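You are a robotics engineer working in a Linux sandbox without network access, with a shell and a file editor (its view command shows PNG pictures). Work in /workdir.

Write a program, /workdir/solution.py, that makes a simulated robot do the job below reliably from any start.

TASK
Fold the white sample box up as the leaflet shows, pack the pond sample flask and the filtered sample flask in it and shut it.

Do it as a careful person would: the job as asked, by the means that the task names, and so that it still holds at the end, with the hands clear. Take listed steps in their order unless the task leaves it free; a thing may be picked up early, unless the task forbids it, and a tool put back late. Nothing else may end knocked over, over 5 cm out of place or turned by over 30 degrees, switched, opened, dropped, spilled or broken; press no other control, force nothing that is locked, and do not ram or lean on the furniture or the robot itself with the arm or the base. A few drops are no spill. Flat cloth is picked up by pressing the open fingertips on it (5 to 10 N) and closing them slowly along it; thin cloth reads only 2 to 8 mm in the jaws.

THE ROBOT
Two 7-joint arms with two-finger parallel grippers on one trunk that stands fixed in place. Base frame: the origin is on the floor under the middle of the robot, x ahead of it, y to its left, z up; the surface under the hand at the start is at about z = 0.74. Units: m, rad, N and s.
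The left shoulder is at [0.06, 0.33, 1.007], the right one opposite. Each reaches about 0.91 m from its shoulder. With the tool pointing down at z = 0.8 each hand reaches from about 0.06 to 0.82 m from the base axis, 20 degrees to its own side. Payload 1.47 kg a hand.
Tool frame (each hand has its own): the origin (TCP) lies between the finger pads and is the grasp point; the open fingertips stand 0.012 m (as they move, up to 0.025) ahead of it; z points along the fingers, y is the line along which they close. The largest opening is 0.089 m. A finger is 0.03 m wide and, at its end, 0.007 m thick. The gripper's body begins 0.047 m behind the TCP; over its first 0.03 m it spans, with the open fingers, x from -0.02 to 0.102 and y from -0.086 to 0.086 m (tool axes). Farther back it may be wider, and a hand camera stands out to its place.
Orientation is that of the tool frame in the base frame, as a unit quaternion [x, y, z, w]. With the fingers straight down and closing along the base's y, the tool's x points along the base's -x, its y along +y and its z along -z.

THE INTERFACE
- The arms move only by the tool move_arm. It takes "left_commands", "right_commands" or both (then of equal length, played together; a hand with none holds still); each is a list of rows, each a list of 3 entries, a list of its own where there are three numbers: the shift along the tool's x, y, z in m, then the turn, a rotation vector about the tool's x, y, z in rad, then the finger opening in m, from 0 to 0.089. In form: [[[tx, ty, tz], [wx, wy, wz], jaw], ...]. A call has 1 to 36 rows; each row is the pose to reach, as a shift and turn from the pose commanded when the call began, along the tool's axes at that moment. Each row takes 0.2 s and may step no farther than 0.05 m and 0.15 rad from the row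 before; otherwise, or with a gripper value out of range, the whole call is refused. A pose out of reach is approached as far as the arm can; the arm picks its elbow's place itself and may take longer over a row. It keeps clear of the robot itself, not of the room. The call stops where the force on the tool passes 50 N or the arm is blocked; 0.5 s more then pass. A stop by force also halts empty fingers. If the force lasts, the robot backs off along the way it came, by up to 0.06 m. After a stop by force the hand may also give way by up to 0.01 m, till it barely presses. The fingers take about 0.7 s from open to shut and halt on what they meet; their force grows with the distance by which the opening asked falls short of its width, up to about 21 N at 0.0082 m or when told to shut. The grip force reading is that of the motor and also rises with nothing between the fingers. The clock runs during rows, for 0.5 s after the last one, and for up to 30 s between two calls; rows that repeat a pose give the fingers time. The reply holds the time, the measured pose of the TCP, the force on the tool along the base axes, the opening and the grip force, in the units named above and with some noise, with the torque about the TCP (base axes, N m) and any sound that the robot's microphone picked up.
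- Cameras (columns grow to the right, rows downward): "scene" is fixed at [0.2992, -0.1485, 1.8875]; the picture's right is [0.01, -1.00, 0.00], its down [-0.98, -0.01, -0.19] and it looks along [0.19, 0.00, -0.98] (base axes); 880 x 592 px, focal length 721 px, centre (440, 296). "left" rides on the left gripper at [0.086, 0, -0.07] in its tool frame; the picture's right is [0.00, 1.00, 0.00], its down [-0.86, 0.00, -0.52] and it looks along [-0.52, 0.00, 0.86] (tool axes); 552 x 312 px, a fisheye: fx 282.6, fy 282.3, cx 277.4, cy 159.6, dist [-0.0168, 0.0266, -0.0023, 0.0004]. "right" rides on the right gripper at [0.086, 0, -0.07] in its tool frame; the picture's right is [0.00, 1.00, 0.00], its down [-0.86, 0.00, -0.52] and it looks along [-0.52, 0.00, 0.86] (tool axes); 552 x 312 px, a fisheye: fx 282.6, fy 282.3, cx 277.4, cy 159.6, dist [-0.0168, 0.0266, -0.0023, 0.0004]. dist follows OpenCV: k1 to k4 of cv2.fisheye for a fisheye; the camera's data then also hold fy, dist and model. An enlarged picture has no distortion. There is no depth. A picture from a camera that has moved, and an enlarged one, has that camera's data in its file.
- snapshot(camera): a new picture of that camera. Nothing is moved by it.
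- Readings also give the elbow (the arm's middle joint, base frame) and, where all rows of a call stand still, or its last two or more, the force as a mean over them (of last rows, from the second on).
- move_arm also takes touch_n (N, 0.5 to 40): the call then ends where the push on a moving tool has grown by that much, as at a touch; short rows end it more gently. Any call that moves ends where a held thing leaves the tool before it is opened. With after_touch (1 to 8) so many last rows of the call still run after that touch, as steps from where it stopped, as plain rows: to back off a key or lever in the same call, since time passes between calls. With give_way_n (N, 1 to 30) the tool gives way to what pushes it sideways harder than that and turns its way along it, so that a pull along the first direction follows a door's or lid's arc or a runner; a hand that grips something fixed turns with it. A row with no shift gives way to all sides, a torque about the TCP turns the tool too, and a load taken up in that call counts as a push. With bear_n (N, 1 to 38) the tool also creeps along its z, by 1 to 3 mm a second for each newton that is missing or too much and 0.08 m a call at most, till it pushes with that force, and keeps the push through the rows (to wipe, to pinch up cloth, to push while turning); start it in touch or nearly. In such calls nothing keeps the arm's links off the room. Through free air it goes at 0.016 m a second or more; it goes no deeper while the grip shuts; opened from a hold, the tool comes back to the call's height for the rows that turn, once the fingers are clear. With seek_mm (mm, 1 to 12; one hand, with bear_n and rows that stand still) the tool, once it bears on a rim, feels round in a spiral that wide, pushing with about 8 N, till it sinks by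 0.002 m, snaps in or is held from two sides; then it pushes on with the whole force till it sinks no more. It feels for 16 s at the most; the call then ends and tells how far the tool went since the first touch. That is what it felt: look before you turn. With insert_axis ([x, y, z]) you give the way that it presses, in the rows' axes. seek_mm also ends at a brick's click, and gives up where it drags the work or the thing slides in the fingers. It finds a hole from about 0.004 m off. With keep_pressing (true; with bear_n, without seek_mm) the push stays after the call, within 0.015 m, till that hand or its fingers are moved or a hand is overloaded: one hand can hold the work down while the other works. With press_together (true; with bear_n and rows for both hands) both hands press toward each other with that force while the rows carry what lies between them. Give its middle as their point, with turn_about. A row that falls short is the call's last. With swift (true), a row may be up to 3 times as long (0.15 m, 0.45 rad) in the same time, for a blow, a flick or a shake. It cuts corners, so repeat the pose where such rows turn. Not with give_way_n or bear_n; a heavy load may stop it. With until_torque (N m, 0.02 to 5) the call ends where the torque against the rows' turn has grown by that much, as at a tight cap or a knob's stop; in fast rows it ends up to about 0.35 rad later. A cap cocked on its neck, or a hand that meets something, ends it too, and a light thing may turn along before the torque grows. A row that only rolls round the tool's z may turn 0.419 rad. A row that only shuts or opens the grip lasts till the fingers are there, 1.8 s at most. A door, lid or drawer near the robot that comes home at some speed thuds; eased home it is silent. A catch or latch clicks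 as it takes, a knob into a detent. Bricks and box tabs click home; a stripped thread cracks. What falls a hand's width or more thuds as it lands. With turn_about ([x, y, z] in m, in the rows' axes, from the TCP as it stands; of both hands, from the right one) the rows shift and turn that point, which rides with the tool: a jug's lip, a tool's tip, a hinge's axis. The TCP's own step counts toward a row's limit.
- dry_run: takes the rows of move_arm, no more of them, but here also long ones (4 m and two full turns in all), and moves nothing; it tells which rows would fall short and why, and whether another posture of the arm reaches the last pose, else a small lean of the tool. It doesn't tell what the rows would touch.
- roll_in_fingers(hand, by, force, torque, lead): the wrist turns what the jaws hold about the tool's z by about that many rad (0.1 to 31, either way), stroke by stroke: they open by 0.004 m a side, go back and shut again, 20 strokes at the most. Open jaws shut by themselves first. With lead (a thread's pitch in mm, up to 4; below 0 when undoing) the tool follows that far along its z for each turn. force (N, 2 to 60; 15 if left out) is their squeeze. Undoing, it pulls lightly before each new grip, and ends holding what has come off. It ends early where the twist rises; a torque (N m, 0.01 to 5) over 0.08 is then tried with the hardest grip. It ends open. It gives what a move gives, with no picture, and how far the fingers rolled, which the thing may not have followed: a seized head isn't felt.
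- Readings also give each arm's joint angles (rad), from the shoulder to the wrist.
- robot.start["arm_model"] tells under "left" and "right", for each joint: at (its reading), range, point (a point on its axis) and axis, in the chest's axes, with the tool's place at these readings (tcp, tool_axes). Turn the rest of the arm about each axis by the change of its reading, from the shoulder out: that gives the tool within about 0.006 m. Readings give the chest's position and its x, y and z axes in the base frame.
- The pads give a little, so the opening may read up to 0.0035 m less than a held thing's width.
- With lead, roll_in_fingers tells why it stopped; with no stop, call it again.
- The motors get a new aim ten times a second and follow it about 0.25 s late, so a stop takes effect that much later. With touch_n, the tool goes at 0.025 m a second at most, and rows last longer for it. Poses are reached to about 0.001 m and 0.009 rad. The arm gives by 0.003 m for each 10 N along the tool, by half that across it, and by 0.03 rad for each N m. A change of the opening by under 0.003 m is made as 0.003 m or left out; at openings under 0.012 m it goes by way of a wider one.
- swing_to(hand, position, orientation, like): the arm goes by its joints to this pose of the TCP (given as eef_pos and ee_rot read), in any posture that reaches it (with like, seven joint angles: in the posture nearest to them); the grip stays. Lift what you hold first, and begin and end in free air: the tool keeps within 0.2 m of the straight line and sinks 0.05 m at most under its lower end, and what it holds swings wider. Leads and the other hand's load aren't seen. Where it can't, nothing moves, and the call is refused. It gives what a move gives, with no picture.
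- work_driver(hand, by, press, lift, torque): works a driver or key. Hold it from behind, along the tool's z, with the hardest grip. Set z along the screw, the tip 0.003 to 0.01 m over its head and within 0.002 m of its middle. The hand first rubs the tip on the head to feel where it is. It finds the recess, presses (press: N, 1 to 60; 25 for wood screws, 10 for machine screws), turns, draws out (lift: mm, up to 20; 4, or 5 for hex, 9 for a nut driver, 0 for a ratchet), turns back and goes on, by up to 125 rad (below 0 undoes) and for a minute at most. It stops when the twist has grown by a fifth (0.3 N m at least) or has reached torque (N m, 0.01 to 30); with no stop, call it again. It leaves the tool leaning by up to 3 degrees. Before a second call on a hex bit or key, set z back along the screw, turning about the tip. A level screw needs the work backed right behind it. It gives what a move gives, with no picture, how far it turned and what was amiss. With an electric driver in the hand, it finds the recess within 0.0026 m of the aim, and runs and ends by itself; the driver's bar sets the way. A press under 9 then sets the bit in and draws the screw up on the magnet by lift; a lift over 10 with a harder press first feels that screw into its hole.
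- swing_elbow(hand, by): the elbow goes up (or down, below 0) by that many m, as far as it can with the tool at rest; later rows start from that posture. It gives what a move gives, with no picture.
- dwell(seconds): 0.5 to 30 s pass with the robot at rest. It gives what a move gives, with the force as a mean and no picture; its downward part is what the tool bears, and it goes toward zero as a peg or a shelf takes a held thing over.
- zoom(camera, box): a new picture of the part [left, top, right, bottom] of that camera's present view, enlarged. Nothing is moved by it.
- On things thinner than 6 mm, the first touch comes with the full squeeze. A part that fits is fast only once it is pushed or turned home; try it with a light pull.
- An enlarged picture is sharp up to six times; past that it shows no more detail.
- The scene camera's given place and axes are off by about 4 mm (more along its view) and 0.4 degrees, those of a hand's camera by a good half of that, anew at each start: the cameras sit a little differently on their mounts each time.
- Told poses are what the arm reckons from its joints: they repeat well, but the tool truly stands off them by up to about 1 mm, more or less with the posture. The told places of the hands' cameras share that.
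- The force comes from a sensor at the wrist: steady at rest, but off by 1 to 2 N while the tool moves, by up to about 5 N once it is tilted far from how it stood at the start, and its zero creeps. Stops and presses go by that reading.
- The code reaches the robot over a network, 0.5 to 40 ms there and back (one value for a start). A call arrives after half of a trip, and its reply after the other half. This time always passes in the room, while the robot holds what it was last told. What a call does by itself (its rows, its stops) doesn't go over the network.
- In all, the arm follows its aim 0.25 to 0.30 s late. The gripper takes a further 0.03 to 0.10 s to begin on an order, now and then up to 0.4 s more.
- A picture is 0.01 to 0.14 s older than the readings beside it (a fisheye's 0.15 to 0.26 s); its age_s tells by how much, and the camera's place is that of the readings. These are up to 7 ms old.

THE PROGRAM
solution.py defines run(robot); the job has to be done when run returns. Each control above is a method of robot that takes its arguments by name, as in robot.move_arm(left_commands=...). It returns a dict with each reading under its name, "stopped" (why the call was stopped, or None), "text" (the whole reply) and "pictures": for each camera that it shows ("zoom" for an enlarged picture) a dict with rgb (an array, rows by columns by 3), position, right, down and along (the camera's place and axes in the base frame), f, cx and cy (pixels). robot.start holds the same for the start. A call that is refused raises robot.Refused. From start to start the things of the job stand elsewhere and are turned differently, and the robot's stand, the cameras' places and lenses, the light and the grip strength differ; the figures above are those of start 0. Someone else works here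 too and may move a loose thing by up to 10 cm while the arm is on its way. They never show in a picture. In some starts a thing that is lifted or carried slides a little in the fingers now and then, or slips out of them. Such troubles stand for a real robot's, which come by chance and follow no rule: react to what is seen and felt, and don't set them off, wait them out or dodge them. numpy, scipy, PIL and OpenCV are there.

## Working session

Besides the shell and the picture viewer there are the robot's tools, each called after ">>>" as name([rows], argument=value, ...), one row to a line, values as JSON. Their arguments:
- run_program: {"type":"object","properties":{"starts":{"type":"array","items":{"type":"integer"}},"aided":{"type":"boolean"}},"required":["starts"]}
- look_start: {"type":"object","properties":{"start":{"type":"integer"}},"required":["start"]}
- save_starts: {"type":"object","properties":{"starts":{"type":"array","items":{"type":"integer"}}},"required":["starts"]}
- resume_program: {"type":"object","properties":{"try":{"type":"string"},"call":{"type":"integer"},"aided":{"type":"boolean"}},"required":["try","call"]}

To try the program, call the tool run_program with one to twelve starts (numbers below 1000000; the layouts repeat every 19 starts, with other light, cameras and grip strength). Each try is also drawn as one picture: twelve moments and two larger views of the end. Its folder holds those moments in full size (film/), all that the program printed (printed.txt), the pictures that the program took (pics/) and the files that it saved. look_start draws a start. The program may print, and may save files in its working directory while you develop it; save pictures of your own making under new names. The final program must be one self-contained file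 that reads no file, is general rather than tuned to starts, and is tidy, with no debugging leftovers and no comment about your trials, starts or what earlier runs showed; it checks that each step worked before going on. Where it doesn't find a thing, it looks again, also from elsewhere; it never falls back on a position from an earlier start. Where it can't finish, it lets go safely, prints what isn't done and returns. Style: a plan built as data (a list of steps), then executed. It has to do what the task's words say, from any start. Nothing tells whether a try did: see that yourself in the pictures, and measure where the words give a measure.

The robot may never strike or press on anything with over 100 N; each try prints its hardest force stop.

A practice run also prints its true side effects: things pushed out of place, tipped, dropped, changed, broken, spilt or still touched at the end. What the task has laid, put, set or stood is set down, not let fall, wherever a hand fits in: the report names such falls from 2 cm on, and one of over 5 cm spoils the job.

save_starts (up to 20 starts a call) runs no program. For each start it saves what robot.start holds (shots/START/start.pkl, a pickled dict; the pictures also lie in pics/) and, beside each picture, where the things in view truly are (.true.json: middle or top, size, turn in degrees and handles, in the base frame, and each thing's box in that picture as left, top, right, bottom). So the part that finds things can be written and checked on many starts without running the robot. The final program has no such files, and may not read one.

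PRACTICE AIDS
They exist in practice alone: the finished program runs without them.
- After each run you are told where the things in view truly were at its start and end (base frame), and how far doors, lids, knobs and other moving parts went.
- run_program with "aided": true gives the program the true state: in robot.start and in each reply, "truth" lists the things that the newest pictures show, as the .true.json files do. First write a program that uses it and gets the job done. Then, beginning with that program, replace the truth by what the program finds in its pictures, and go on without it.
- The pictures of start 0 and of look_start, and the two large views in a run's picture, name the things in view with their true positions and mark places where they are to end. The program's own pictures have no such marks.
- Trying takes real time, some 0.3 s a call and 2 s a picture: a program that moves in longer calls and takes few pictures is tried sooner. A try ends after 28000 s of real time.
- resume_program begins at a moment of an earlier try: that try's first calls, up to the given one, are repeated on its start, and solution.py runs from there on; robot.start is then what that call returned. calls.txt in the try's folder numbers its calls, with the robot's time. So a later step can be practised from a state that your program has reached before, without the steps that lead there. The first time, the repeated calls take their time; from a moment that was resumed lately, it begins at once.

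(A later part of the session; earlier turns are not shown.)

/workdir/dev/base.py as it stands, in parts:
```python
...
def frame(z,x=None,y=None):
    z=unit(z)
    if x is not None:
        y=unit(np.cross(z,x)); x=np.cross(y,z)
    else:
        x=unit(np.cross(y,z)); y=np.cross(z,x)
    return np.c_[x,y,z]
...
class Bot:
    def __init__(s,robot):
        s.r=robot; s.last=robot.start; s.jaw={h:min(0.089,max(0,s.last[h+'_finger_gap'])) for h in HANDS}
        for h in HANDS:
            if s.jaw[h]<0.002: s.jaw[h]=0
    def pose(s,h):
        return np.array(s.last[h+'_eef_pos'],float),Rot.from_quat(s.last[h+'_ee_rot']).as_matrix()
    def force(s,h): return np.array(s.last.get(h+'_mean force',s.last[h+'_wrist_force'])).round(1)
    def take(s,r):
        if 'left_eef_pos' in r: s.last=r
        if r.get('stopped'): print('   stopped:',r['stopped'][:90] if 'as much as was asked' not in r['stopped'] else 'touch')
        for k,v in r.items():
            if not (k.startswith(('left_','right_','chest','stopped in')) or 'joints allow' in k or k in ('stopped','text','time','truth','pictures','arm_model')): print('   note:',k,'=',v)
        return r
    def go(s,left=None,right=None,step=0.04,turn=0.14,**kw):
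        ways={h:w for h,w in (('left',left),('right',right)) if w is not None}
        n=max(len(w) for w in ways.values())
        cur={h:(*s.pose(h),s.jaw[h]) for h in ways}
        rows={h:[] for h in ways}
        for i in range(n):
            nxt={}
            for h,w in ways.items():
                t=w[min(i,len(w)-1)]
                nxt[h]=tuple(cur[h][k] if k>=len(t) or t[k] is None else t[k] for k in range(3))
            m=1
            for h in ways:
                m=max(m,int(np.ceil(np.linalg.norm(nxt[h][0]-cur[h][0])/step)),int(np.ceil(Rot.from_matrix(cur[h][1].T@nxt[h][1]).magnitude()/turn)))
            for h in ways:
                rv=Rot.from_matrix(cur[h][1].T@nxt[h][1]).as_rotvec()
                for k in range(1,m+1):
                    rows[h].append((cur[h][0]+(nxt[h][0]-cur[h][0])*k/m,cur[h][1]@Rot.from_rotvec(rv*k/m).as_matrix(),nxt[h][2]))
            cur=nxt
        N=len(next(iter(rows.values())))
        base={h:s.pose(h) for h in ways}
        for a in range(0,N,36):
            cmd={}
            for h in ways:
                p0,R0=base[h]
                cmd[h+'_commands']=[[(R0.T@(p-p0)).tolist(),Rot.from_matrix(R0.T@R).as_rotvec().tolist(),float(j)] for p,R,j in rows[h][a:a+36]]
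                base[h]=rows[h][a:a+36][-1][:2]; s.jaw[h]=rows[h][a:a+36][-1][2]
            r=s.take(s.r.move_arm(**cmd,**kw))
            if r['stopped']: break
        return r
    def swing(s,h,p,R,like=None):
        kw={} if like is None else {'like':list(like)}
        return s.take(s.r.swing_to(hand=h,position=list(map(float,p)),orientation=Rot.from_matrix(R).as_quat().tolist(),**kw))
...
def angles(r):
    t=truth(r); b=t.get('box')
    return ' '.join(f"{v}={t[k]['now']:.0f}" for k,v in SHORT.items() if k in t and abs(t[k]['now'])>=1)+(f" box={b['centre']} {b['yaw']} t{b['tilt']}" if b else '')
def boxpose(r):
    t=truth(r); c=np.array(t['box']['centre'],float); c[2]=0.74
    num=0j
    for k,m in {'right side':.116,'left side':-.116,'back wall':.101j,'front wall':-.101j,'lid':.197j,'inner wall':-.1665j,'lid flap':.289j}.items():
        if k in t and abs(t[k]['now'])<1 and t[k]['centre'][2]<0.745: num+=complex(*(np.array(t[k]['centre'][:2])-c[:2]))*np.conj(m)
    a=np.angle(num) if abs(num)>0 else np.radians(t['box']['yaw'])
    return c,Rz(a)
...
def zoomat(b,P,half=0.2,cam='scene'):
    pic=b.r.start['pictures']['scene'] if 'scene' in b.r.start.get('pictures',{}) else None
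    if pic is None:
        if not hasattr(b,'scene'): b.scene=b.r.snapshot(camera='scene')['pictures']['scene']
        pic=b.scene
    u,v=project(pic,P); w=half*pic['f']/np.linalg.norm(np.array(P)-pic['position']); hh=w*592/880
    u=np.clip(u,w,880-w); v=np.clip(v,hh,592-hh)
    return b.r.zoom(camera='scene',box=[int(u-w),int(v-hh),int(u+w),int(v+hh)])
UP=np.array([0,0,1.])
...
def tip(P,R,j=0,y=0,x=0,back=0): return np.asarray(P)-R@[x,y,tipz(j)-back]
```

>>> run_program(starts=[17], aided=true)

```text
start 17: the program ran to its end; ended at 108 s after 82 calls; force stops 0; side effects: sample box is still touched; picture: runs/010_start17/film.png
truly, at the start (base frame, m): white sample box middle [0.529, -0.062, 0.741], turned -172.0 degrees; pond sample flask middle [0.551, 0.222, 0.749], turned -119.0 degrees; white sample box inside top [0.529, -0.063, 0.743], turned -172.0 degrees; filtered sample flask middle [0.663, 0.162, 0.749], turned -19.0 degrees; white sample box right back ear middle [0.427, -0.174, 0.741], turned to 0.0 degrees (shut 90.0, open 0.0); white sample box right side middle [0.414, -0.078, 0.741], turned to -0.0 degrees (shut 90.0, open 0.0); white sample box back wall middle [0.543, -0.162, 0.741], turned to -0.0 degrees (shut 90.0, open 0.0); white sample box right lid wing middle [0.453, -0.275, 0.741], turned to 0.0 degrees (shut 90.0, open 0.0); white sample box right front ear middle [0.401, 0.019, 0.741], turned to -0.0 degrees (shut 90.0, open 0.0); white sample box lid middle [0.556, -0.257, 0.741], turned to -0.0 degrees (shut 90.0, open 0.0); white sample box front wall middle [0.515, 0.039, 0.741], turned to -0.0 degrees (shut 90.0, open 0.0); white sample box left back ear middle [0.657, -0.143, 0.741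], turned to 0.0 degrees (shut 90.0, open 0.0); white sample box wall top middle [0.511, 0.071, 0.741], turned to -0.0 degrees (shut 90.0, open 0.0); white sample box left side middle [0.644, -0.046, 0.741], turned to -0.0 degrees (shut 90.0, open 0.0); white sample box left lid wing middle [0.659, -0.246, 0.741], turned to 0.0 degrees (shut 90.0, open 0.0); white sample box lid flap middle [0.568, -0.348, 0.741], turned to -0.0 degrees (shut 90.0, open 0.0)
truly, at the end (base frame, m): white sample box middle [0.533, -0.063, 0.741], turned -172.0 degrees; pond sample flask middle [0.551, 0.222, 0.749], turned -119.0 degrees; white sample box inside top [0.533, -0.065, 0.743], turned -172.0 degrees; filtered sample flask middle [0.663, 0.162, 0.749], turned -19.0 degrees; white sample box front wall middle [0.518, 0.037, 0.741], turned to 0.0 degrees (shut 90.0, open 0.0); white sample box left front ear middle [0.634, 0.05, 0.742], turned to 0.0 degrees (shut 90.0, open 0.0); white sample box left side middle [0.648, -0.046, 0.742], turned to 0.0 degrees (shut 90.0, open 0.0); white sample box right side middle [0.418, -0.08, 0.742], turned to 0.5 degrees (shut 90.0, open 0.0); white sample box wall top middle [0.514, 0.069, 0.742], turned to -0.0 degrees (shut 90.0, open 0.0); white sample box right back ear middle [0.433, -0.177, 0.742], turned to -0.0 degrees (shut 90.0, open 0.0); white sample box inner wall middle [0.509, 0.101, 0.742], turned to -0.0 degrees (shut 90.0, open 0.0); white sample box right front ear middle [0.404, 0.016, 0.742], turned to 0.0 degrees (shut 90.0, open 0.0); white sample box back wall middle [0.548, -0.164, 0.741], turned to 0.0 degrees (shut 90.0, open 0.0); white sample box left back ear middle [0.662, -0.143, 0.742], turned to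 0.0 degrees (shut 90.0, open 0.0); white sample box right lid wing middle [0.46, -0.277, 0.742], turned to 0.0 degrees (shut 90.0, open 0.0); white sample box lid middle [0.562, -0.259, 0.742], turned to -0.0 degrees (shut 90.0, open 0.0)
truly, parts that move: white sample box right back ear turns from 90 (shut) to 0 (open) degrees: 0 at the start, 0 to 0 on the way, -0 at the end; white sample box right side turns from 90 (shut) to 0 (open) degrees: -0 at the start, -0 to 4 on the way, 0.5 at the end; white sample box back wall turns from 90 (shut) to 0 (open) degrees: -0 at the start, -0 to -0 on the way, 0 at the end; white sample box right lid wing turns from 90 (shut) to 0 (open) degrees: 0 at the start, 0 to 0 on the way, 0 at the end; white sample box right front ear turns from 90 (shut) to 0 (open) degrees: -0 at the start, -0 to -0 on the way, 0 at the end; white sample box lid turns from 90 (shut) to 0 (open) degrees: -0 at the start, -0 to -0 on the way, -0 at the end; white sample box front wall turns from 90 (shut) to 0 (open) degrees: -0 at the start, -0 to -0 on the way, 0 at the end; white sample box left back ear turns from 90 (shut) to 0 (open) degrees: 0 at the start, 0 to 0 on the way, 0 at the end
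pen4 up [-10.3   1.4   2.5] [ 2.5  0.7 -1. ] 
open4 up [-14.6   0.4  12.2] [-0.2  0.2 -0.1]  box=[0.532, -0.063, 0.741] -172.0 t0
   stopped: touch
narrow0 down [ 0.8 -0.4 -1.3] [-0.   0.4  0.2]  box=[0.532, -0.063, 0.741] -172.0 t0
narrow0 press [ 0.3 -0.4 -1.4] [1.4 0.4 2.6] 
narrow0 in [-3.8 -0.2 -1.4] [ 1.7 -0.   3.1] 
narrow0 in [-4.6 -0.2 -1.2] [1.8 0.1 3.2] 
narrow0 in [-6.3 -0.  -1.4] [1.5 0.1 3. ] 
narrow0 in [-7.  -0.2 -1.4] [1.8 0.2 2.9] 
narrow0 in [-8.4 -0.2 -1.2] [1.7 0.2 2.7] 
narrow0 in [-9.  -0.4 -1.3] [ 1.7 -0.   2.6] 
narrow0 in [-9.9 -0.2 -1.3] [1.7 0.1 2.7] 
narrow0 in [-10.2  -0.3  -1.3] [2.9 0.2 3.4] 
narrow0 in [-10.3  -0.3  -1.3] [4.9 0.  4.5] 
narrow0 up [-10.7   0.3  -1. ] [ 2.6 -0.2 -0.3] 
narrow0 up [-10.8   0.3   0.7] [ 2.9  0.4 -0.8] 
narrow0 up [-11.1   0.5   2.7] [ 2.8  0.5 -1. ] 
narrow0 up [-14.9   0.   11.6] [ 0.2  0.3 -0.4]  box=[0.533, -0.063, 0.741] -172.0 t0
   stopped: touch
narrow8 down [0.  0.8 2.9] [0.  0.1 0.2]  box=[0.533, -0.063, 0.741] -172.0 t0
narrow8 press [-0.4  0.7  2.9] [1.3 0.1 2.6] 
narrow8 in [-4.7 -0.2  2.9] [ 0.9 -0.   2. ] 
narrow8 in [-4.7 -0.2  2.9] [ 1.8 -0.   3. ] 
narrow8 in [-6.   0.2  2.9] [ 1.6 -0.1  2.7] 
narrow8 in [-7.2  0.2  2.8] [ 1.9 -0.3  3.1] 
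narrow8 in [-8.2  0.5  2.9] [ 2.2 -0.3  3.3] 
narrow8 in [-8.2  0.5  2.9] [ 2.3 -0.3  3.4] 
narrow8 in [-9.2  0.5  2.8] [ 2.2 -0.2  3.4] 
narrow8 in [-10.1   0.5   2.9] [ 2.4 -0.   3.8] 
narrow8 in [-11.6   0.4   2.9] [2.1 0.4 3.6] 
narrow8 up [-12.5   0.3   4. ] [-0.1  0.3 -0.1] 
narrow8 up [-13.    0.7   6.2] [-0.3  0.1 -0.2] 
narrow8 up [-13.9   1.    8.5] [-0.2  0.1 -0.2] 
narrow8 up [-15.8   0.4  16.5] [-0.2 -0.1 -0.5]  box=[0.533, -0.063, 0.741] -172.0 t0
   stopped: touch
outer-8 down [ 0.4 -0.5 -1.8] [-0.5  0.3  0.1]  box=[0.533, -0.063, 0.741] -172.0 t0
outer-8 press [-0.  -0.5 -1.9] [1.2 0.1 2.3] 
outer-8 in [-3.8 -0.3 -2.1] [ 1.3 -0.1  2.6] 
outer-8 in [-4.1 -0.3 -2.1] [ 1.5 -0.   2.9] 
outer-8 in [-5.7 -0.4 -1.9] [ 1.6 -0.2  2.8] 
outer-8 in [-6.3 -0.1 -1.9] [ 1.6 -0.1  2.8] 
outer-8 in [-7.7  0.  -2. ] [ 1.6 -0.2  2.8] 
outer-8 in [-8.2  0.1 -2. ] [ 1.6 -0.   2.8] 
outer-8 in [-9.8 -0.1 -1.8] [ 1.5 -0.2  2.9] 
outer-8 in [-10.4   0.1  -1.8] [1.7 1.2 3.2] 
outer-8 in [-11.3  -0.2  -1.9] [ 1.8 -0.   2.9] 
outer-8 up [-11.7  -0.   -1.8] [1.2 0.1 0. ] 
outer-8 up [-11.9  -0.    0.6] [ 2.   0.1 -0.8] 
outer-8 up [-12.1   0.3   2.4] [ 2.2  0.2 -1.4] 
outer-8 up [-14.8  -0.1  11. ] [-0.4  0.2 -0.3]  box=[0.533, -0.063, 0.741] -172.0 t0
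```

```bash
cd /workdir; head -45 $(ls -d runs/*/ | tail -1)printed.txt
```

```text
   stopped: touch
L [ 0.0002 -0.0007  0.0017] [0.5 0.5 0.9]
L [ 0.0013 -0.0013  0.0005] [-4.6  2.7 13. ]
   stopped: touch
open4 down [ 0.8  0.  -0.8] [0.1 0.2 0.6]  box=[0.53, -0.062, 0.741] -172.0 t0
open4 press [ 0.3  0.1 -1. ] [0.8 0.3 2. ] 
open4 in [-3.6  0.3 -1.1] [0.9 0.1 2.5] 
open4 in [-3.8  0.3 -1.2] [1.3 0.1 2.8] 
open4 in [-4.8  0.3 -1. ] [1.3 0.2 2.7] 
open4 in [-5.9  0.3 -1. ] [1.4 0.1 2.7] 
open4 in [-7.2  0.7 -1. ] [ 1.4 -0.1  2.8] 
open4 in [-8.3  0.8 -1. ] [ 1.6 -0.1  2.8] 
open4 in [-8.9  0.6 -1.5] [1.9 0.3 3.2] 
open4 in [-9.1  0.6 -1.6] [ 2.7 -0.4  3.3] 
open4 in [-9.5  0.4 -1.6] [4.4 1.  4.5] 
open4 up [-9.9  0.8 -1.3] [3.5 1.  1.3] 
open4 up [-10.1   1.3   0.8] [ 2.7  0.8 -0.7] 
open4 up [-10.3   1.4   2.5] [ 2.5  0.7 -1. ] 
open4 up [-14.6   0.4  12.2] [-0.2  0.2 -0.1]  box=[0.532, -0.063, 0.741] -172.0 t0
   stopped: touch
narrow0 down [ 0.8 -0.4 -1.3] [-0.   0.4  0.2]  box=[0.532, -0.063, 0.741] -172.0 t0
narrow0 press [ 0.3 -0.4 -1.4] [1.4 0.4 2.6] 
narrow0 in [-3.8 -0.2 -1.4] [ 1.7 -0.   3.1] 
narrow0 in [-4.6 -0.2 -1.2] [1.8 0.1 3.2] 
narrow0 in [-6.3 -0.  -1.4] [1.5 0.1 3. ] 
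narrow0 in [-7.  -0.2 -1.4] [1.8 0.2 2.9] 
narrow0 in [-8.4 -0.2 -1.2] [1.7 0.2 2.7] 
narrow0 in [-9.  -0.4 -1.3] [ 1.7 -0.   2.6] 
narrow0 in [-9.9 -0.2 -1.3] [1.7 0.1 2.7] 
narrow0 in [-10.2  -0.3  -1.3] [2.9 0.2 3.4] 
narrow0 in [-10.3  -0.3  -1.3] [4.9 0.  4.5] 
narrow0 up [-10.7   0.3  -1. ] [ 2.6 -0.2 -0.3] 
narrow0 up [-10.8   0.3   0.7] [ 2.9  0.4 -0.8] 
narrow0 up [-11.1   0.5   2.7] [ 2.8  0.5 -1. ] 
narrow0 up [-14.9   0.   11.6] [ 0.2  0.3 -0.4]  box=[0.533, -0.063, 0.741] -172.0 t0
   stopped: touch
narrow8 down [0.  0.8 2.9] [0.  0.1 0.2]  box=[0.533, -0.063, 0.741] -172.0 t0
narrow8 press [-0.4  0.7  2.9] [1.3 0.1 2.6] 
narrow8 in [-4.7 -0.2  2.9] [ 0.9 -0.   2. ] 
narrow8 in [-4.7 -0.2  2.9] [ 1.8 -0.   3. ] 
narrow8 in [-6.   0.2  2.9] [ 1.6 -0.1  2.7] 
narrow8 in [-7.2  0.2  2.8] [ 1.9 -0.3  3.1] 
narrow8 in [-8.2  0.5  2.9] [ 2.2 -0.3  3.3] 
narrow8 in [-8.2  0.5  2.9] [ 2.3 -0.3  3.4] 
narrow8 in [-9.2  0.5  2.8] [ 2.2 -0.2  3.4] 
```

```bash
cd /workdir; cat > dev/e3.py <<'E'
def run(robot):
    b=Bot(robot); c,B=boxpose(robot.start)
    W=lambda x,y,z: c+B@[x,y,z]
    up=UP
    RL=frame(B@[0.15,0.3,-1],x=B@[0,-1,0])
    pl=tip(W(-.06,0,.003),RL)
    def rel(d,J,n=1,**kw):
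        R=b.pose('right')[1]
        return b.take(robot.move_arm(right_commands=[[(R.T@(B@np.array(d)*min(k+1,n)/n)).tolist(),[0,0,0],J] for k in range(n+2)],**kw))
    for name,J,tilt,xdir,Y in (('',.05,6,[0,-1,0],.0),):
        RR=frame(B@[-np.tan(np.radians(tilt)),0,-1],x=B@xdir)
        sg=np.sign(RR[:,1]@B[:,0])
        e=W(.146+.006,Y,0.001)
        pr=tip(e,RR,J,y=sg*J/2) if J else tip(e,RR,0,x=-.015) if xdir[0] else tip(e,RR,0,y=-sg*.007)
        b.go(right=[(pr+.15*up,RR,J),(pr+.015*up,RR,J)])
        b.swing('left',pl+.15*up,RL); b.go(left=[(pl+.02*up,RL,0)])
        b.go(left=[(pl-.01*up,RL,0)],touch_n=4,step=.004); print('L',b.pose('left')[0]-pl,b.force('left'))
        b.go(right=[(pr-.01*up,RR)],touch_n=3,step=.003)
        b.go(left=[(None,)]*10,bear_n=25,keep_pressing=True,insert_axis=(RL.T@-up).tolist()); print('L',b.pose('left')[0]-pl,b.force('left'))
        def show(tag,pic=False):
            print(tag,((B.T@(b.pose('right')[0]-pr))*1000).round(1),(B.T@b.force('right')).round(1),angles(robot.snapshot(camera='right')) if pic else '')
        rel([0,0,-.001],J)
        rel([-.006,0,0],J,2); show('in')
        for i in range(12):
            rel([-.0015,0,0],J)
            if (B.T@b.force('right'))[0]>8: break
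        show('in',True)
        L=.0595; a0=0
        for a in (3,6,10,15,20,30,40):
            r0,r1=np.radians([a0,a]); a0=a
            rel([L*(np.cos(r1)-np.cos(r0))+(.0015 if a>15 else 0),0,L*(np.sin(r1)-np.sin(r0))],J,3); show(a,True)
        p0=pr+B@[-.008,0,0]; z=b.pose('right')[0][2]
        def at(dx,dz=0,J=.089): b.go(right=[(np.r_[(p0+B@[-dx-(.089-.05)/2,0,0])[:2],z+dz-.01],RR,J)]*3,step=.005)
        b.go(right=[(b.pose('right')[0]+B@[.02,0,-.012],RR)]*3,step=.005); show('free',True)
        z=b.pose('right')[0][2]
        for dx in (.02,.03,.04,.05,.06):
            at(dx); show(dx,True)
        at(-.01); show('back',True)
        robot.dwell(seconds=10); show('10s',True)
        for dx,dz in ((.07,.005),(.085,.005)):
            at(dx,dz); show(dx,True)
            at(0,dz); show('back',True)
        robot.dwell(seconds=20); show('20s',True)
E
cat dev/base.py dev/e3.py > solution.py
```

```text
(no output)
```

>>> run_program(starts=[17], aided=true)

```text
start 17: the program ran to its end; ended at 104 s after 57 calls; force stops 0; side effects: sample box is still touched; picture: runs/011_start17/film.png
truly, at the start (base frame, m): white sample box middle [0.529, -0.062, 0.741], turned -172.0 degrees; pond sample flask middle [0.551, 0.222, 0.749], turned -119.0 degrees; white sample box inside top [0.529, -0.063, 0.743], turned -172.0 degrees; filtered sample flask middle [0.663, 0.162, 0.749], turned -19.0 degrees; white sample box right back ear middle [0.427, -0.174, 0.741], turned to 0.0 degrees (shut 90.0, open 0.0); white sample box right side middle [0.414, -0.078, 0.741], turned to -0.0 degrees (shut 90.0, open 0.0); white sample box back wall middle [0.543, -0.162, 0.741], turned to -0.0 degrees (shut 90.0, open 0.0); white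 sample box right lid wing middle [0.453, -0.275, 0.741], turned to 0.0 degrees (shut 90.0, open 0.0); white sample box right front ear middle [0.401, 0.019, 0.741], turned to -0.0 degrees (shut 90.0, open 0.0); white sample box lid middle [0.556, -0.257, 0.741], turned to -0.0 degrees (shut 90.0, open 0.0); white sample box front wall middle [0.515, 0.039, 0.741], turned to -0.0 degrees (shut 90.0, open 0.0); white sample box left back ear middle [0.657, -0.143, 0.741], turned to 0.0 degrees (shut 90.0, open 0.0); white sample box wall top middle [0.511, 0.071, 0.741], turned to -0.0 degrees (shut 90.0, open 0.0); white sample box left side middle [0.644, -0.046, 0.741], turned to -0.0 degrees (shut 90.0, open 0.0); white sample box left lid wing middle [0.659, -0.246, 0.741], turned to 0.0 degrees (shut 90.0, open 0.0); white sample box lid flap middle [0.568, -0.348, 0.741], turned to -0.0 degrees (shut 90.0, open 0.0)
truly, at the end (base frame, m): white sample box middle [0.539, -0.061, 0.741], turned -172.0 degrees; pond sample flask middle [0.551, 0.222, 0.749], turned -119.0 degrees; white sample box inside top [0.539, -0.063, 0.743], turned -172.0 degrees; filtered sample flask middle [0.663, 0.162, 0.749], turned -19.0 degrees; white sample box right side middle [0.424, -0.077, 0.742], turned to 0.1 degrees (shut 90.0, open 0.0); white sample box left side middle [0.654, -0.046, 0.742], turned to 0.1 degrees (shut 90.0, open 0.0); white sample box left front ear middle [0.641, 0.051, 0.742], turned to 0.0 degrees (shut 90.0, open 0.0); white sample box right back ear middle [0.437, -0.174, 0.742], turned to 0.1 degrees (shut 90.0, open 0.0); white sample box right front ear middle [0.411, 0.02, 0.742], turned to -0.0 degrees (shut 90.0, open 0.0); white sample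 box front wall middle [0.526, 0.039, 0.742], turned to 0.0 degrees (shut 90.0, open 0.0); white sample box left back ear middle [0.667, -0.143, 0.742], turned to 0.1 degrees (shut 90.0, open 0.0); white sample box back wall middle [0.553, -0.162, 0.741], turned to 0.1 degrees (shut 90.0, open 0.0); white sample box wall top middle [0.521, 0.072, 0.742], turned to -0.0 degrees (shut 90.0, open 0.0); white sample box inner wall middle [0.517, 0.104, 0.742], turned to -0.0 degrees (shut 90.0, open 0.0); white sample box right lid wing middle [0.463, -0.274, 0.742], turned to -0.0 degrees (shut 90.0, open 0.0); white sample box left lid wing middle [0.669, -0.246, 0.742], turned to 0.1 degrees (shut 90.0, open 0.0)
truly, parts that move: white sample box right back ear turns from 90 (shut) to 0 (open) degrees: 0 at the start, 0 to 0.1 on the way, 0.1 at the end; white sample box right side turns from 90 (shut) to 0 (open) degrees: -0 at the start, -0 to 12.1 on the way, 0.1 at the end; white sample box back wall turns from 90 (shut) to 0 (open) degrees: -0 at the start, -0 to 0.1 on the way, 0.1 at the end; white sample box right lid wing turns from 90 (shut) to 0 (open) degrees: 0 at the start, 0 to 0 on the way, -0 at the end; white sample box right front ear turns from 90 (shut) to 0 (open) degrees: -0 at the start, -0 to -0 on the way, -0 at the end; white sample box lid turns from 90 (shut) to 0 (open) degrees: -0 at the start, -0.1 to -0 on the way, -0.1 at the end; white sample box front wall turns from 90 (shut) to 0 (open) degrees: -0 at the start, -0 to -0 on the way, 0 at the end; white sample box left back ear turns from 90 (shut) to 0 (open) degrees: 0 at the start, 0 to 0.1 on the way, 0.1 at the end
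   stopped: touch
L [ 0.0004 -0.0006  0.0054] [0.1 0.4 1.6]
   stopped: touch
L [ 0.0015 -0.0017  0.0043] [-7.4  4.9 20.8]
in [-4.9  0.1 -0.9] [1.6 0.3 2.9] 
in [-12.7  -0.   -1.4] [8.8 1.1 5.2]  box=[0.533, -0.063, 0.741] -172.0 t0
3 [-13.4   0.6  -0.7] [ 7.   0.9 -0.3]  box=[0.534, -0.064, 0.741] -172.0 t0
6 [-13.7   0.9   2.5] [ 6.1  0.2 -0.8] RS=4 box=[0.534, -0.064, 0.741] -172.0 t0
10 [-14.1   0.8   5.9] [ 5.9  1.4 -1.2] RS=7 box=[0.534, -0.064, 0.741] -172.0 t0
15 [-15.    0.9  10.8] [ 5.2  1.4 -1.8] RS=12 box=[0.535, -0.064, 0.741] -172.0 t0
20 [-19.5  -0.2  19.5] [-0.2  0.2  0.1]  box=[0.535, -0.064, 0.741] -172.0 t0
30 [-22.5  -0.3  29.1] [-0.1  0.1  0. ]  box=[0.535, -0.064, 0.741] -172.0 t0
40 [-27.    0.2  37.5] [-0.1  0.2 -0.1]  box=[0.535, -0.064, 0.741] -172.0 t0
free [-6.9 -0.3 25.4] [-0.1  0.2  0. ]  box=[0.535, -0.064, 0.741] -172.0 t0
0.02 [-47.8   0.4  15. ] [-0.2  0.  -0.2]  box=[0.535, -0.064, 0.741] -172.0 t0
0.03 [-57.    0.   15.3] [-0.2  0.3  0. ]  box=[0.535, -0.064, 0.741] -172.0 t0
0.04 [-67.8  -0.2  15.7] [ 0.1  0.1 -0.3]  box=[0.535, -0.064, 0.741] -172.0 t0
0.05 [-77.3   0.1  15.5] [-0.1  0.1 -0.3]  box=[0.535, -0.064, 0.741] -172.0 t0
0.06 [-87.3   0.5  15.3] [ 0.2  0.2 -0.2]  box=[0.535, -0.064, 0.741] -172.0 t0
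back [-17.5  -0.2  15.8] [-0.1  0.1 -0.2]  box=[0.535, -0.064, 0.741] -172.0 t0
10s [-17.5  -0.2  15.8] [-0.1  0.1 -0.2]  box=[0.535, -0.064, 0.741] -172.0 t0
0.07 [-92.7  -0.8  19.2] [13.1  1.8  3.1]  box=[0.535, -0.064, 0.741] -172.0 t0
back [-32.4   0.2  22.8] [-0.2  0.  -0.1]  box=[0.535, -0.064, 0.741] -172.0 t0
0.085 [-102.4   -2.7   20.2] [25.5  2.2  8. ]  box=[0.539, -0.061, 0.741] -172.0 t0
back [-38.2   1.8  24.1] [-0.1  0.1 -0.2]  box=[0.539, -0.061, 0.741] -172.0 t0
20s [-38.2   1.8  24.1] [-0.1  0.1 -0.2]  box=[0.539, -0.061, 0.741] -172.0 t0
```

```bash
cd /workdir; cat > dev/e3.py <<'E'
def run(robot):
    b=Bot(robot); c,B=boxpose(robot.start)
    W=lambda x,y,z: c+B@[x,y,z]
    up=UP
    RL=frame(B@[0.15,0.3,-1],x=B@[0,-1,0])
    pl=tip(W(-.07,0,.003),RL)
    def rel(d,J,n=1,**kw):
        R=b.pose('right')[1]
        return b.take(robot.move_arm(right_commands=[[(R.T@(B@np.array(d)*min(k+1,n)/n)).tolist(),[0,0,0],J] for k in range(n+2)],**kw))
    for name,J,tilt,xdir,Y in (('',.0,0,[0,-1,0],.0),):
        RR=frame(B@[-np.tan(np.radians(tilt)),0,-1],x=B@xdir)
        sg=np.sign(RR[:,1]@B[:,0])
        e=W(.146+.006,Y,0.001)
        pr=tip(e,RR,J,y=sg*J/2) if J else tip(e,RR,0,x=-.015) if xdir[0] else tip(e,RR,0,y=-sg*.007)
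        b.go(right=[(pr+.15*up,RR,J),(pr+.015*up,RR,J)])
        b.swing('left',pl+.15*up,RL); b.go(left=[(pl+.02*up,RL,0)])
        b.go(left=[(pl-.01*up,RL,0)],touch_n=4,step=.004); print('L',b.pose('left')[0]-pl,b.force('left'))
        b.go(right=[(pr-.01*up,RR)],touch_n=3,step=.003)
        b.go(left=[(None,)]*10,bear_n=30,keep_pressing=True,insert_axis=(RL.T@-up).tolist()); print('L',b.pose('left')[0]-pl,b.force('left'))
        def show(tag,pic=False):
            print(tag,((B.T@(b.pose('right')[0]-pr))*1000).round(1),(B.T@b.force('right')).round(1),angles(robot.snapshot(camera='right')) if pic else '')
        rel([0,0,-.001],J)
        rel([-.012,0,0],J,3); show('in')
        for i in range(12):
            rel([-.002,0,0],J)
            if (B.T@b.force('right'))[0]>13: break
        show('in',True)
        L=.0595; a0=0
        for a in (5,10,15,20,25,30,36,42,50):
            r0,r1=np.radians([a0,a]); a0=a
            f=B.T@b.force('right'); fn=f[0]*np.cos(r0)+f[2]*np.sin(r0); dr=np.clip((13-fn)*.0003,-.002,.002)
            rel([L*(np.cos(r1)-np.cos(r0))-dr*np.cos(r1),0,L*(np.sin(r1)-np.sin(r0))-dr*np.sin(r1)],J,3); show(a,True)
        p0=pr+B@[-.012,0,0]
        rel([.02,0,.005],J,3); show('free',True)
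        rel([.03,0,0],J,3); 
        z=pr[2]+.002
        def at(dx,dz=0): b.go(right=[(np.r_[(p0+B@[-dx,0,0])[:2],z+dz],RR,J)]*3,step=.005)
        at(-.02); at(0,.005); show('under',True)
        for dx,dz in ((.01,.015),(.02,.025),(.03,.03),(.045,.035),(.06,.035)):
            at(dx,dz); show(dx,True)
        at(0,.035); show('back',True)
        robot.dwell(seconds=10); show('10s',True)
        for dx,dz in ((.075,.038),(.09,.038)):
            at(dx,dz); show(dx,True)
            at(0.02,dz); show('back',True)
        robot.dwell(seconds=20); show('20s',True)
E
cat dev/base.py dev/e3.py > solution.py
```

```text
(no output)
```

>>> run_program(starts=[17], aided=true)

```text
start 17: the program ran to its end; ended at 106 s after 62 calls; force stops 1, the hardest at 50 N; side effects: sample box is still touched; picture: runs/012_start17/film.png
truly, at the start (base frame, m): white sample box middle [0.529, -0.062, 0.741], turned -172.0 degrees; pond sample flask middle [0.551, 0.222, 0.749], turned -119.0 degrees; white sample box inside top [0.529, -0.063, 0.743], turned -172.0 degrees; filtered sample flask middle [0.663, 0.162, 0.749], turned -19.0 degrees; white sample box right back ear middle [0.427, -0.174, 0.741], turned to 0.0 degrees (shut 90.0, open 0.0); white sample box right side middle [0.414, -0.078, 0.741], turned to -0.0 degrees (shut 90.0, open 0.0); white sample box back wall middle [0.543, -0.162, 0.741], turned to -0.0 degrees (shut 90.0, open 0.0); white sample box right lid wing middle [0.453, -0.275, 0.741], turned to 0.0 degrees (shut 90.0, open 0.0); white sample box right front ear middle [0.401, 0.019, 0.741], turned to -0.0 degrees (shut 90.0, open 0.0); white sample box lid middle [0.556, -0.257, 0.741], turned to -0.0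 degrees (shut 90.0, open 0.0); white sample box front wall middle [0.515, 0.039, 0.741], turned to -0.0 degrees (shut 90.0, open 0.0); white sample box left back ear middle [0.657, -0.143, 0.741], turned to 0.0 degrees (shut 90.0, open 0.0); white sample box wall top middle [0.511, 0.071, 0.741], turned to -0.0 degrees (shut 90.0, open 0.0); white sample box left side middle [0.644, -0.046, 0.741], turned to -0.0 degrees (shut 90.0, open 0.0); white sample box left lid wing middle [0.659, -0.246, 0.741], turned to 0.0 degrees (shut 90.0, open 0.0); white sample box lid flap middle [0.568, -0.348, 0.741], turned to -0.0 degrees (shut 90.0, open 0.0)
truly, at the end (base frame, m): white sample box middle [0.54, -0.064, 0.741], turned -173.0 degrees; pond sample flask middle [0.551, 0.222, 0.749], turned -119.0 degrees; white sample box inside top [0.54, -0.066, 0.743], turned -173.0 degrees; filtered sample flask middle [0.663, 0.162, 0.749], turned -19.0 degrees; white sample box right side middle [0.436, -0.078, 0.765], turned to 52.5 degrees (shut 90.0, open 0.0); white sample box left side middle [0.655, -0.049, 0.742], turned to 0.1 degrees (shut 90.0, open 0.0); white sample box left front ear middle [0.642, 0.048, 0.742], turned to 0.0 degrees (shut 90.0, open 0.0); white sample box right front ear middle [0.424, 0.019, 0.765], turned to -0.0 degrees (shut 90.0, open 0.0); white sample box right back ear middle [0.449, -0.175, 0.765], turned to 0.0 degrees (shut 90.0, open 0.0); white sample box left back ear middle [0.667, -0.146, 0.742], turned to 0.1 degrees (shut 90.0, open 0.0); white sample box front wall middle [0.527, 0.036, 0.742], turned to 0.0 degrees (shut 90.0, open 0.0); white sample box back wall middle [0.553, -0.165, 0.742], turned to 0.0 degrees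 (shut 90.0, open 0.0); white sample box wall top middle [0.522, 0.069, 0.742], turned to -0.0 degrees (shut 90.0, open 0.0); white sample box inner wall middle [0.518, 0.101, 0.742], turned to -0.0 degrees (shut 90.0, open 0.0); white sample box left lid wing middle [0.669, -0.25, 0.742], turned to 0.0 degrees (shut 90.0, open 0.0); white sample box right lid wing middle [0.463, -0.277, 0.742], turned to 0.0 degrees (shut 90.0, open 0.0)
truly, parts that move: white sample box right back ear turns from 90 (shut) to 0 (open) degrees: 0 at the start, 0 to 0 on the way, 0 at the end; white sample box right side turns from 90 (shut) to 0 (open) degrees: -0 at the start, -0 to 107.8 on the way, 52.5 at the end; white sample box back wall turns from 90 (shut) to 0 (open) degrees: -0 at the start, -0 to 0.1 on the way, 0 at the end; white sample box right lid wing turns from 90 (shut) to 0 (open) degrees: 0 at the start, 0 to 0 on the way, 0 at the end; white sample box right front ear turns from 90 (shut) to 0 (open) degrees: -0 at the start, -0 to -0 on the way, -0 at the end; white sample box lid turns from 90 (shut) to 0 (open) degrees: -0 at the start, -0.1 to -0 on the way, -0.1 at the end; white sample box front wall turns from 90 (shut) to 0 (open) degrees: -0 at the start, -0 to -0 on the way, 0 at the end; white sample box left back ear turns from 90 (shut) to 0 (open) degrees: 0 at the start, 0 to 0.1 on the way, 0.1 at the end
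   stopped: touch
L [ 0.0002 -0.0003  0.0055] [0.2 0.2 1.3]
   stopped: touch
L [ 0.0017 -0.0017  0.0043] [-8.8  5.7 24.4]
in [-10.5  -0.5  -1.4] [2.1 0.1 2.3] 
in [-14.9  -0.4  -1.3] [14.4  1.1  9. ]  box=[0.535, -0.064, 0.741] -173.0 t0
5 [-15.3   0.5  -0. ] [ 9.6  0.1 -0.4] RS=1 box=[0.536, -0.064, 0.741] -172.0 t0
10 [-16.4   1.2   5. ] [10.1  0.5 -0.4] RS=6 box=[0.536, -0.065, 0.741] -172.0 t0
15 [-17.4   1.4   9.2] [10.6  0.6 -0.6] RS=10 box=[0.536, -0.065, 0.741] -172.0 t0
20 [-19.1   1.2  13.7] [12.1  1.3 -0.3] RS=15 box=[0.537, -0.065, 0.741] -172.0 t0
25 [-22.    1.1  19.6] [12.7  0.6  1.2] RS=21 box=[0.538, -0.064, 0.741] -172.0 t0
30 [-24.6   1.2  24.5] [12.7  1.5  2.5] RS=26 box=[0.538, -0.064, 0.741] -172.0 t0
36 [-28.5   1.1  30.7] [13.5  1.   5. ] RS=34 box=[0.538, -0.064, 0.741] -172.0 t0
42 [-33.1   1.1  36.9] [12.8  1.9  6.8] RS=41 box=[0.538, -0.064, 0.741] -172.0 t0
50 [-41.    1.1  44.6] [10.1  2.4  7.8] RS=52 box=[0.538, -0.064, 0.741] -172.0 t0
free [-24.4   0.4  47.9] [-0.1  0.3 -0.2] RS=22 box=[0.538, -0.064, 0.741] -172.0 t0
under [-11.2  -0.1   7.2] [-0.2  0.2 -0.3] RS=22 box=[0.538, -0.064, 0.741] -172.0 t0
0.01 [-17.5   0.1  17.1] [9.8 1.4 3.9] RS=30 box=[0.538, -0.064, 0.741] -172.0 t0
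0.02 [-34.7  -1.1  28. ] [6.  0.2 3.6] RS=56 box=[0.539, -0.064, 0.741] -172.0 t0
0.03 [-42.6   0.2  31.2] [ 3.4 -1.4  0.8] RS=65 box=[0.539, -0.064, 0.741] -172.0 t0
0.045 [-57.6   0.6  36.4] [ 2.3 -0.9 -1. ] RS=80 box=[0.539, -0.064, 0.741] -172.0 t0
0.06 [-72.5   1.   37.6] [ 2.6 -0.2 -0.4] RS=96 box=[0.539, -0.064, 0.741] -172.0 t0
back [-12.9  -1.   36.4] [-0.1  0.  -0.3] RS=48 box=[0.539, -0.064, 0.741] -172.0 t0
10s [-12.9  -1.   36.4] [-0.1  0.  -0.3] RS=48 box=[0.539, -0.064, 0.741] -172.0 t0
0.075 [-90.7  -0.7  48.3] [-0.7  0.3 12.1] RS=108 box=[0.539, -0.064, 0.741] -172.0 t0
back [-27.6   1.1  33.2] [-0.4  0.1 -0.1] RS=42 box=[0.539, -0.064, 0.741] -172.0 t0
   stopped: stopped in row 13 (right hand): the force on the tool passed its limit at 50 N (the readin
   note: stops so far = 1, the hardest at 50 N
0.09 [-87.9   0.4  49.6] [0.9 0.3 2.6] RS=104 box=[0.54, -0.064, 0.741] -173.0 t0
   note: stops so far = 1, the hardest at 50 N
back [-31.6   0.2  39.8] [-0.4  0.2 -0.3] RS=52 box=[0.54, -0.064, 0.741] -173.0 t0
20s [-31.6   0.2  39.8] [-0.4  0.2 -0.3] RS=52 box=[0.54, -0.064, 0.741] -173.0 t0
```

```bash
cd /workdir; python3 - <<'E'
s=open('dev/base.py').read()
s=s.replace("def go(s,left=None,right=None,step=0.04,turn=0.14,**kw):","def go(s,left=None,right=None,step=0.04,turn=0.14,sync=True,**kw):")
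s=s.replace("        cur={h:(*s.pose(h),s.jaw[h]) for h in ways}\n","        for h in ways:\n            if sync or h not in s.cmd: s.cmd[h]=s.pose(h)\n        cur={h:(*s.cmd[h],s.jaw[h]) for h in ways}\n")
s=s.replace("base={h:s.pose(h) for h in ways}","base=s.cmd").replace("s.r=robot;","s.r=robot; s.cmd={};")
s=s.replace("            if r['stopped']: break\n","            if r['stopped']:\n                for h in ways: s.cmd[h]=s.pose(h)\n                break\n")
open('dev/base.py','w').write(s)
E
cat > dev/e4.py <<'E'
def run(robot):
    b=Bot(robot); c,B=boxpose(robot.start)
    W=lambda x,y,z: c+B@[x,y,z]
    RL=frame(B@[0.25,0.3,-1],x=B@[0,-1,0])
    pl=tip(W(-.07,0,.003),RL)
    RR=frame([0,0,-1],x=B@[1,0,0])
    def T(x,z): return (tip(W(x,0,z),RR,0,x=-.015),RR,0)
    def show(tag):
        print(tag,(B.T@b.force('right')).round(1),angles(robot.snapshot(camera='right')))
    b.go(right=[T(.152,.15),T(.152,.015)])
    b.swing('left',pl+.15*UP,RL); b.go(left=[(pl+.02*UP,RL,0)])
    b.go(left=[(pl-.01*UP,RL,0)],touch_n=4,step=.004)
    b.go(right=[T(.152,-.01)],touch_n=3,step=.003)
    b.go(left=[(None,)]*10,bear_n=30,keep_pressing=True,insert_axis=(RL.T@-UP).tolist())
    p=b.pose('right')[0]-.001*UP
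    b.go(right=[(p,),(p+B@[-.008,0,0],)],step=.004)
    for i in range(12):
        b.go(right=[(b.cmd['right'][0]+B@[-.002,0,0],)]*3,sync=False)
        if (B.T@b.force('right'))[0]>13: break
    show('in')
    p=b.cmd['right'][0]; L=.056
    b.go(right=[(p+B@[L*(np.cos(a)-1),0,L*np.sin(a)],) for a in np.radians(np.arange(3,56,3))]+[(None,)]*2,sync=False); show('pivot')
    b.go(right=[(b.cmd['right'][0]+B@[.04,0,.005],)],sync=False,step=.01); show('free')
    H=.0865-.006
    def A(d):
        a=np.radians(d)
        if d<=90: return T(H+.0595*np.cos(a)+.0015*np.sin(a),max(.003,.0015+.0595*np.sin(a)-.015))
        return T(H+.0445*np.cos(a)+.0015*np.sin(a),.0015+.0445*np.sin(a)-.0015*np.cos(a))
    b.go(right=[T(.155,.05),T(.155,.006)],step=.02)
    a0=20
    for a1 in (90,110,130,150,165,165,178):
        b.go(right=[A(d) for d in np.r_[np.arange(a0,a1,5),a1,a1,a1]],sync=False,step=.01); show(a1)
        if a1==178 or a0==41: b.take(robot.dwell(seconds=20)); show('held 20 s')
        b.go(right=[A(d) for d in np.arange(a1,35,-8)],sync=False,step=.02); show('  rest')
        a0=41 if a1==165 else 40
    robot.dwell(seconds=30); show('30s')
    zoomat(b,c,.25)
E
cat dev/base.py dev/e4.py > solution.py
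```

```text
(no output)
```

>>> run_program(starts=[17], aided=true)

```text
start 17: the program ran to its end; ended at 166 s after 54 calls; force stops 0; side effects: sample box is still touched; picture: runs/013_start17/film.png
truly, at the start (base frame, m): white sample box middle [0.529, -0.062, 0.741], turned -172.0 degrees; pond sample flask middle [0.551, 0.222, 0.749], turned -119.0 degrees; white sample box inside top [0.529, -0.063, 0.743], turned -172.0 degrees; filtered sample flask middle [0.663, 0.162, 0.749], turned -19.0 degrees; white sample box right back ear middle [0.427, -0.174, 0.741], turned to 0.0 degrees (shut 90.0, open 0.0); white sample box right side middle [0.414, -0.078, 0.741], turned to -0.0 degrees (shut 90.0, open 0.0); white sample box back wall middle [0.543, -0.162, 0.741], turned to -0.0 degrees (shut 90.0, open 0.0); white sample box right lid wing middle [0.453, -0.275, 0.741], turned to 0.0 degrees (shut 90.0, open 0.0); white sample box right front ear middle [0.401, 0.019, 0.741], turned to -0.0 degrees (shut 90.0, open 0.0); white sample box lid middle [0.556, -0.257, 0.741], turned to -0.0 degrees (shut 90.0, open 0.0); white sample box front wall middle [0.515, 0.039, 0.741], turned to -0.0 degrees (shut 90.0, open 0.0); white sample box left back ear middle [0.657, -0.143, 0.741], turned to 0.0 degrees (shut 90.0, open 0.0); white sample box wall top middle [0.511, 0.071, 0.741], turned to -0.0 degrees (shut 90.0, open 0.0); white sample box left side middle [0.644, -0.046, 0.741], turned to -0.0 degrees (shut 90.0, open 0.0); white sample box left lid wing middle [0.659, -0.246, 0.741], turned to 0.0 degrees (shut 90.0, open 0.0); white sample box lid flap middle [0.568, -0.348, 0.741], turned to -0.0 degrees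 (shut 90.0, open 0.0)
truly, at the end (base frame, m): white sample box middle [0.538, -0.064, 0.741], turned -173.0 degrees; pond sample flask middle [0.551, 0.222, 0.749], turned -119.0 degrees; white sample box inside top [0.539, -0.066, 0.743], turned -173.0 degrees; filtered sample flask middle [0.663, 0.162, 0.749], turned -19.0 degrees; white sample box left side middle [0.654, -0.049, 0.742], turned to 0.2 degrees (shut 90.0, open 0.0); white sample box right side middle [0.456, -0.075, 0.771], turned to 96.6 degrees (shut 90.0, open 0.0); white sample box right front ear middle [0.424, 0.011, 0.773], turned to -45.2 degrees (shut 90.0, open 0.0); white sample box left front ear middle [0.641, 0.048, 0.742], turned to 0.0 degrees (shut 90.0, open 0.0); white sample box right back ear middle [0.447, -0.165, 0.773], turned to -45.2 degrees (shut 90.0, open 0.0); white sample box left back ear middle [0.666, -0.146, 0.742], turned to 0.1 degrees (shut 90.0, open 0.0); white sample box front wall middle [0.525, 0.036, 0.742], turned to 0.0 degrees (shut 90.0, open 0.0); white sample box back wall middle [0.551, -0.164, 0.741], turned to 0.1 degrees (shut 90.0, open 0.0); white sample box wall top middle [0.521, 0.069, 0.742], turned to -0.0 degrees (shut 90.0, open 0.0); white sample box inner wall middle [0.517, 0.101, 0.742], turned to -0.0 degrees (shut 90.0, open 0.0); white sample box left lid wing middle [0.667, -0.25, 0.742], turned to 0.0 degrees (shut 90.0, open 0.0); white sample box right lid wing middle [0.461, -0.276, 0.742], turned to -0.0 degrees (shut 90.0, open 0.0)
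truly, parts that move: white sample box right back ear turns from 90 (shut) to 0 (open) degrees: 0 at the start, -78.9 to 0 on the way, -45.2 at the end; white sample box right side turns from 90 (shut) to 0 (open) degrees: -0 at the start, -0 to 161.6 on the way, 96.6 at the end; white sample box back wall turns from 90 (shut) to 0 (open) degrees: -0 at the start, -0 to 0.1 on the way, 0.1 at the end; white sample box right lid wing turns from 90 (shut) to 0 (open) degrees: 0 at the start, 0 to 0 on the way, -0 at the end; white sample box right front ear turns from 90 (shut) to 0 (open) degrees: -0 at the start, -78.9 to -0 on the way, -45.2 at the end; white sample box lid turns from 90 (shut) to 0 (open) degrees: -0 at the start, -0.1 to -0 on the way, -0.1 at the end; white sample box front wall turns from 90 (shut) to 0 (open) degrees: -0 at the start, -0 to -0 on the way, 0 at the end; white sample box left back ear turns from 90 (shut) to 0 (open) degrees: 0 at the start, 0 to 0.1 on the way, 0.1 at the end
   stopped: touch
   stopped: touch
in [13.   0.8  8. ]  box=[0.535, -0.064, 0.741] -173.0 t0
pivot [12.9  3.  10.8] RS=52 box=[0.538, -0.064, 0.741] -173.0 t0
free [-0.2  0.3 -0.3] RS=22 box=[0.538, -0.064, 0.741] -173.0 t0
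90 [ 2.2 -0.6 -0.4] RS=86 box=[0.538, -0.064, 0.741] -173.0 t0
  rest [-0.3  0.1 -0.1] RS=43 box=[0.538, -0.064, 0.741] -173.0 t0
110 [2.4 1.1 1.7] RS=105 box=[0.538, -0.064, 0.741] -173.0 t0
  rest [-0.2  0.   0.1] RS=53 box=[0.538, -0.064, 0.741] -173.0 t0
130 [ 1.6 -0.2  2.4] RS=125 box=[0.538, -0.064, 0.741] -173.0 t0
  rest [-0.2  0.  -0.3] RS=64 box=[0.538, -0.064, 0.741] -173.0 t0
150 [6.9 1.4 9.8] RS=143 RFE=-16 RBE=-16 box=[0.538, -0.064, 0.741] -173.0 t0
  rest [-0.  -0.1 -0.3] RS=75 RFE=-4 RBE=-4 box=[0.538, -0.064, 0.741] -173.0 t0
165 [12.6  4.3 19.4] RS=155 RFE=-57 RBE=-57 box=[0.538, -0.064, 0.741] -173.0 t0
  rest [-0.4 -0.  -0.3] RS=84 RFE=-31 RBE=-31 box=[0.538, -0.064, 0.741] -173.0 t0
165 [3.5 1.2 9.1] RS=158 RFE=-67 RBE=-67 box=[0.538, -0.064, 0.741] -173.0 t0
held 20 s [2.6 1.3 7.9] RS=158 RFE=-69 RBE=-69 box=[0.538, -0.064, 0.741] -173.0 t0
  rest [-0.6  0.2 -0.1] RS=94 RFE=-39 RBE=-39 box=[0.538, -0.064, 0.741] -173.0 t0
178 [12.5  4.7 23.2] RS=162 RFE=-79 RBE=-79 box=[0.538, -0.064, 0.741] -173.0 t0
held 20 s [12.1  4.  23.2] RS=162 RFE=-79 RBE=-79 box=[0.538, -0.064, 0.741] -173.0 t0
  rest [-0.4  0.3  0.3] RS=97 RFE=-45 RBE=-45 box=[0.538, -0.064, 0.741] -173.0 t0
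30s [-0.4  0.3  0.3] RS=97 RFE=-45 RBE=-45 box=[0.538, -0.064, 0.741] -173.0 t0
```

```bash
cd /workdir; python3 - <<'E'
s=open('dev/e4.py').read()
a=s.index("    a0=20")
s=s[:a]+"""    a0=20
    for a1,t in ((140,0),(140,0),(140,0),(140,3),(140,6),(140,12),(140,25),(140,30),(140,60)):
        b.go(right=[A(d) for d in np.r_[np.arange(a0,a1,8),a1,a1,a1]],sync=False,step=.01)
        for k in range(0,t,30): b.take(robot.dwell(seconds=min(30,t-k)))
        show(f'held {t}')
        b.go(right=[A(d) for d in np.arange(a1,55,-8)],sync=False,step=.02); show('  rest')
        a0=60
    robot.dwell(seconds=30); show('30s')
"""
open('dev/e4.py','w').write(s)
E
cat dev/base.py dev/e4.py > solution.py
```

```text
(no output)
```

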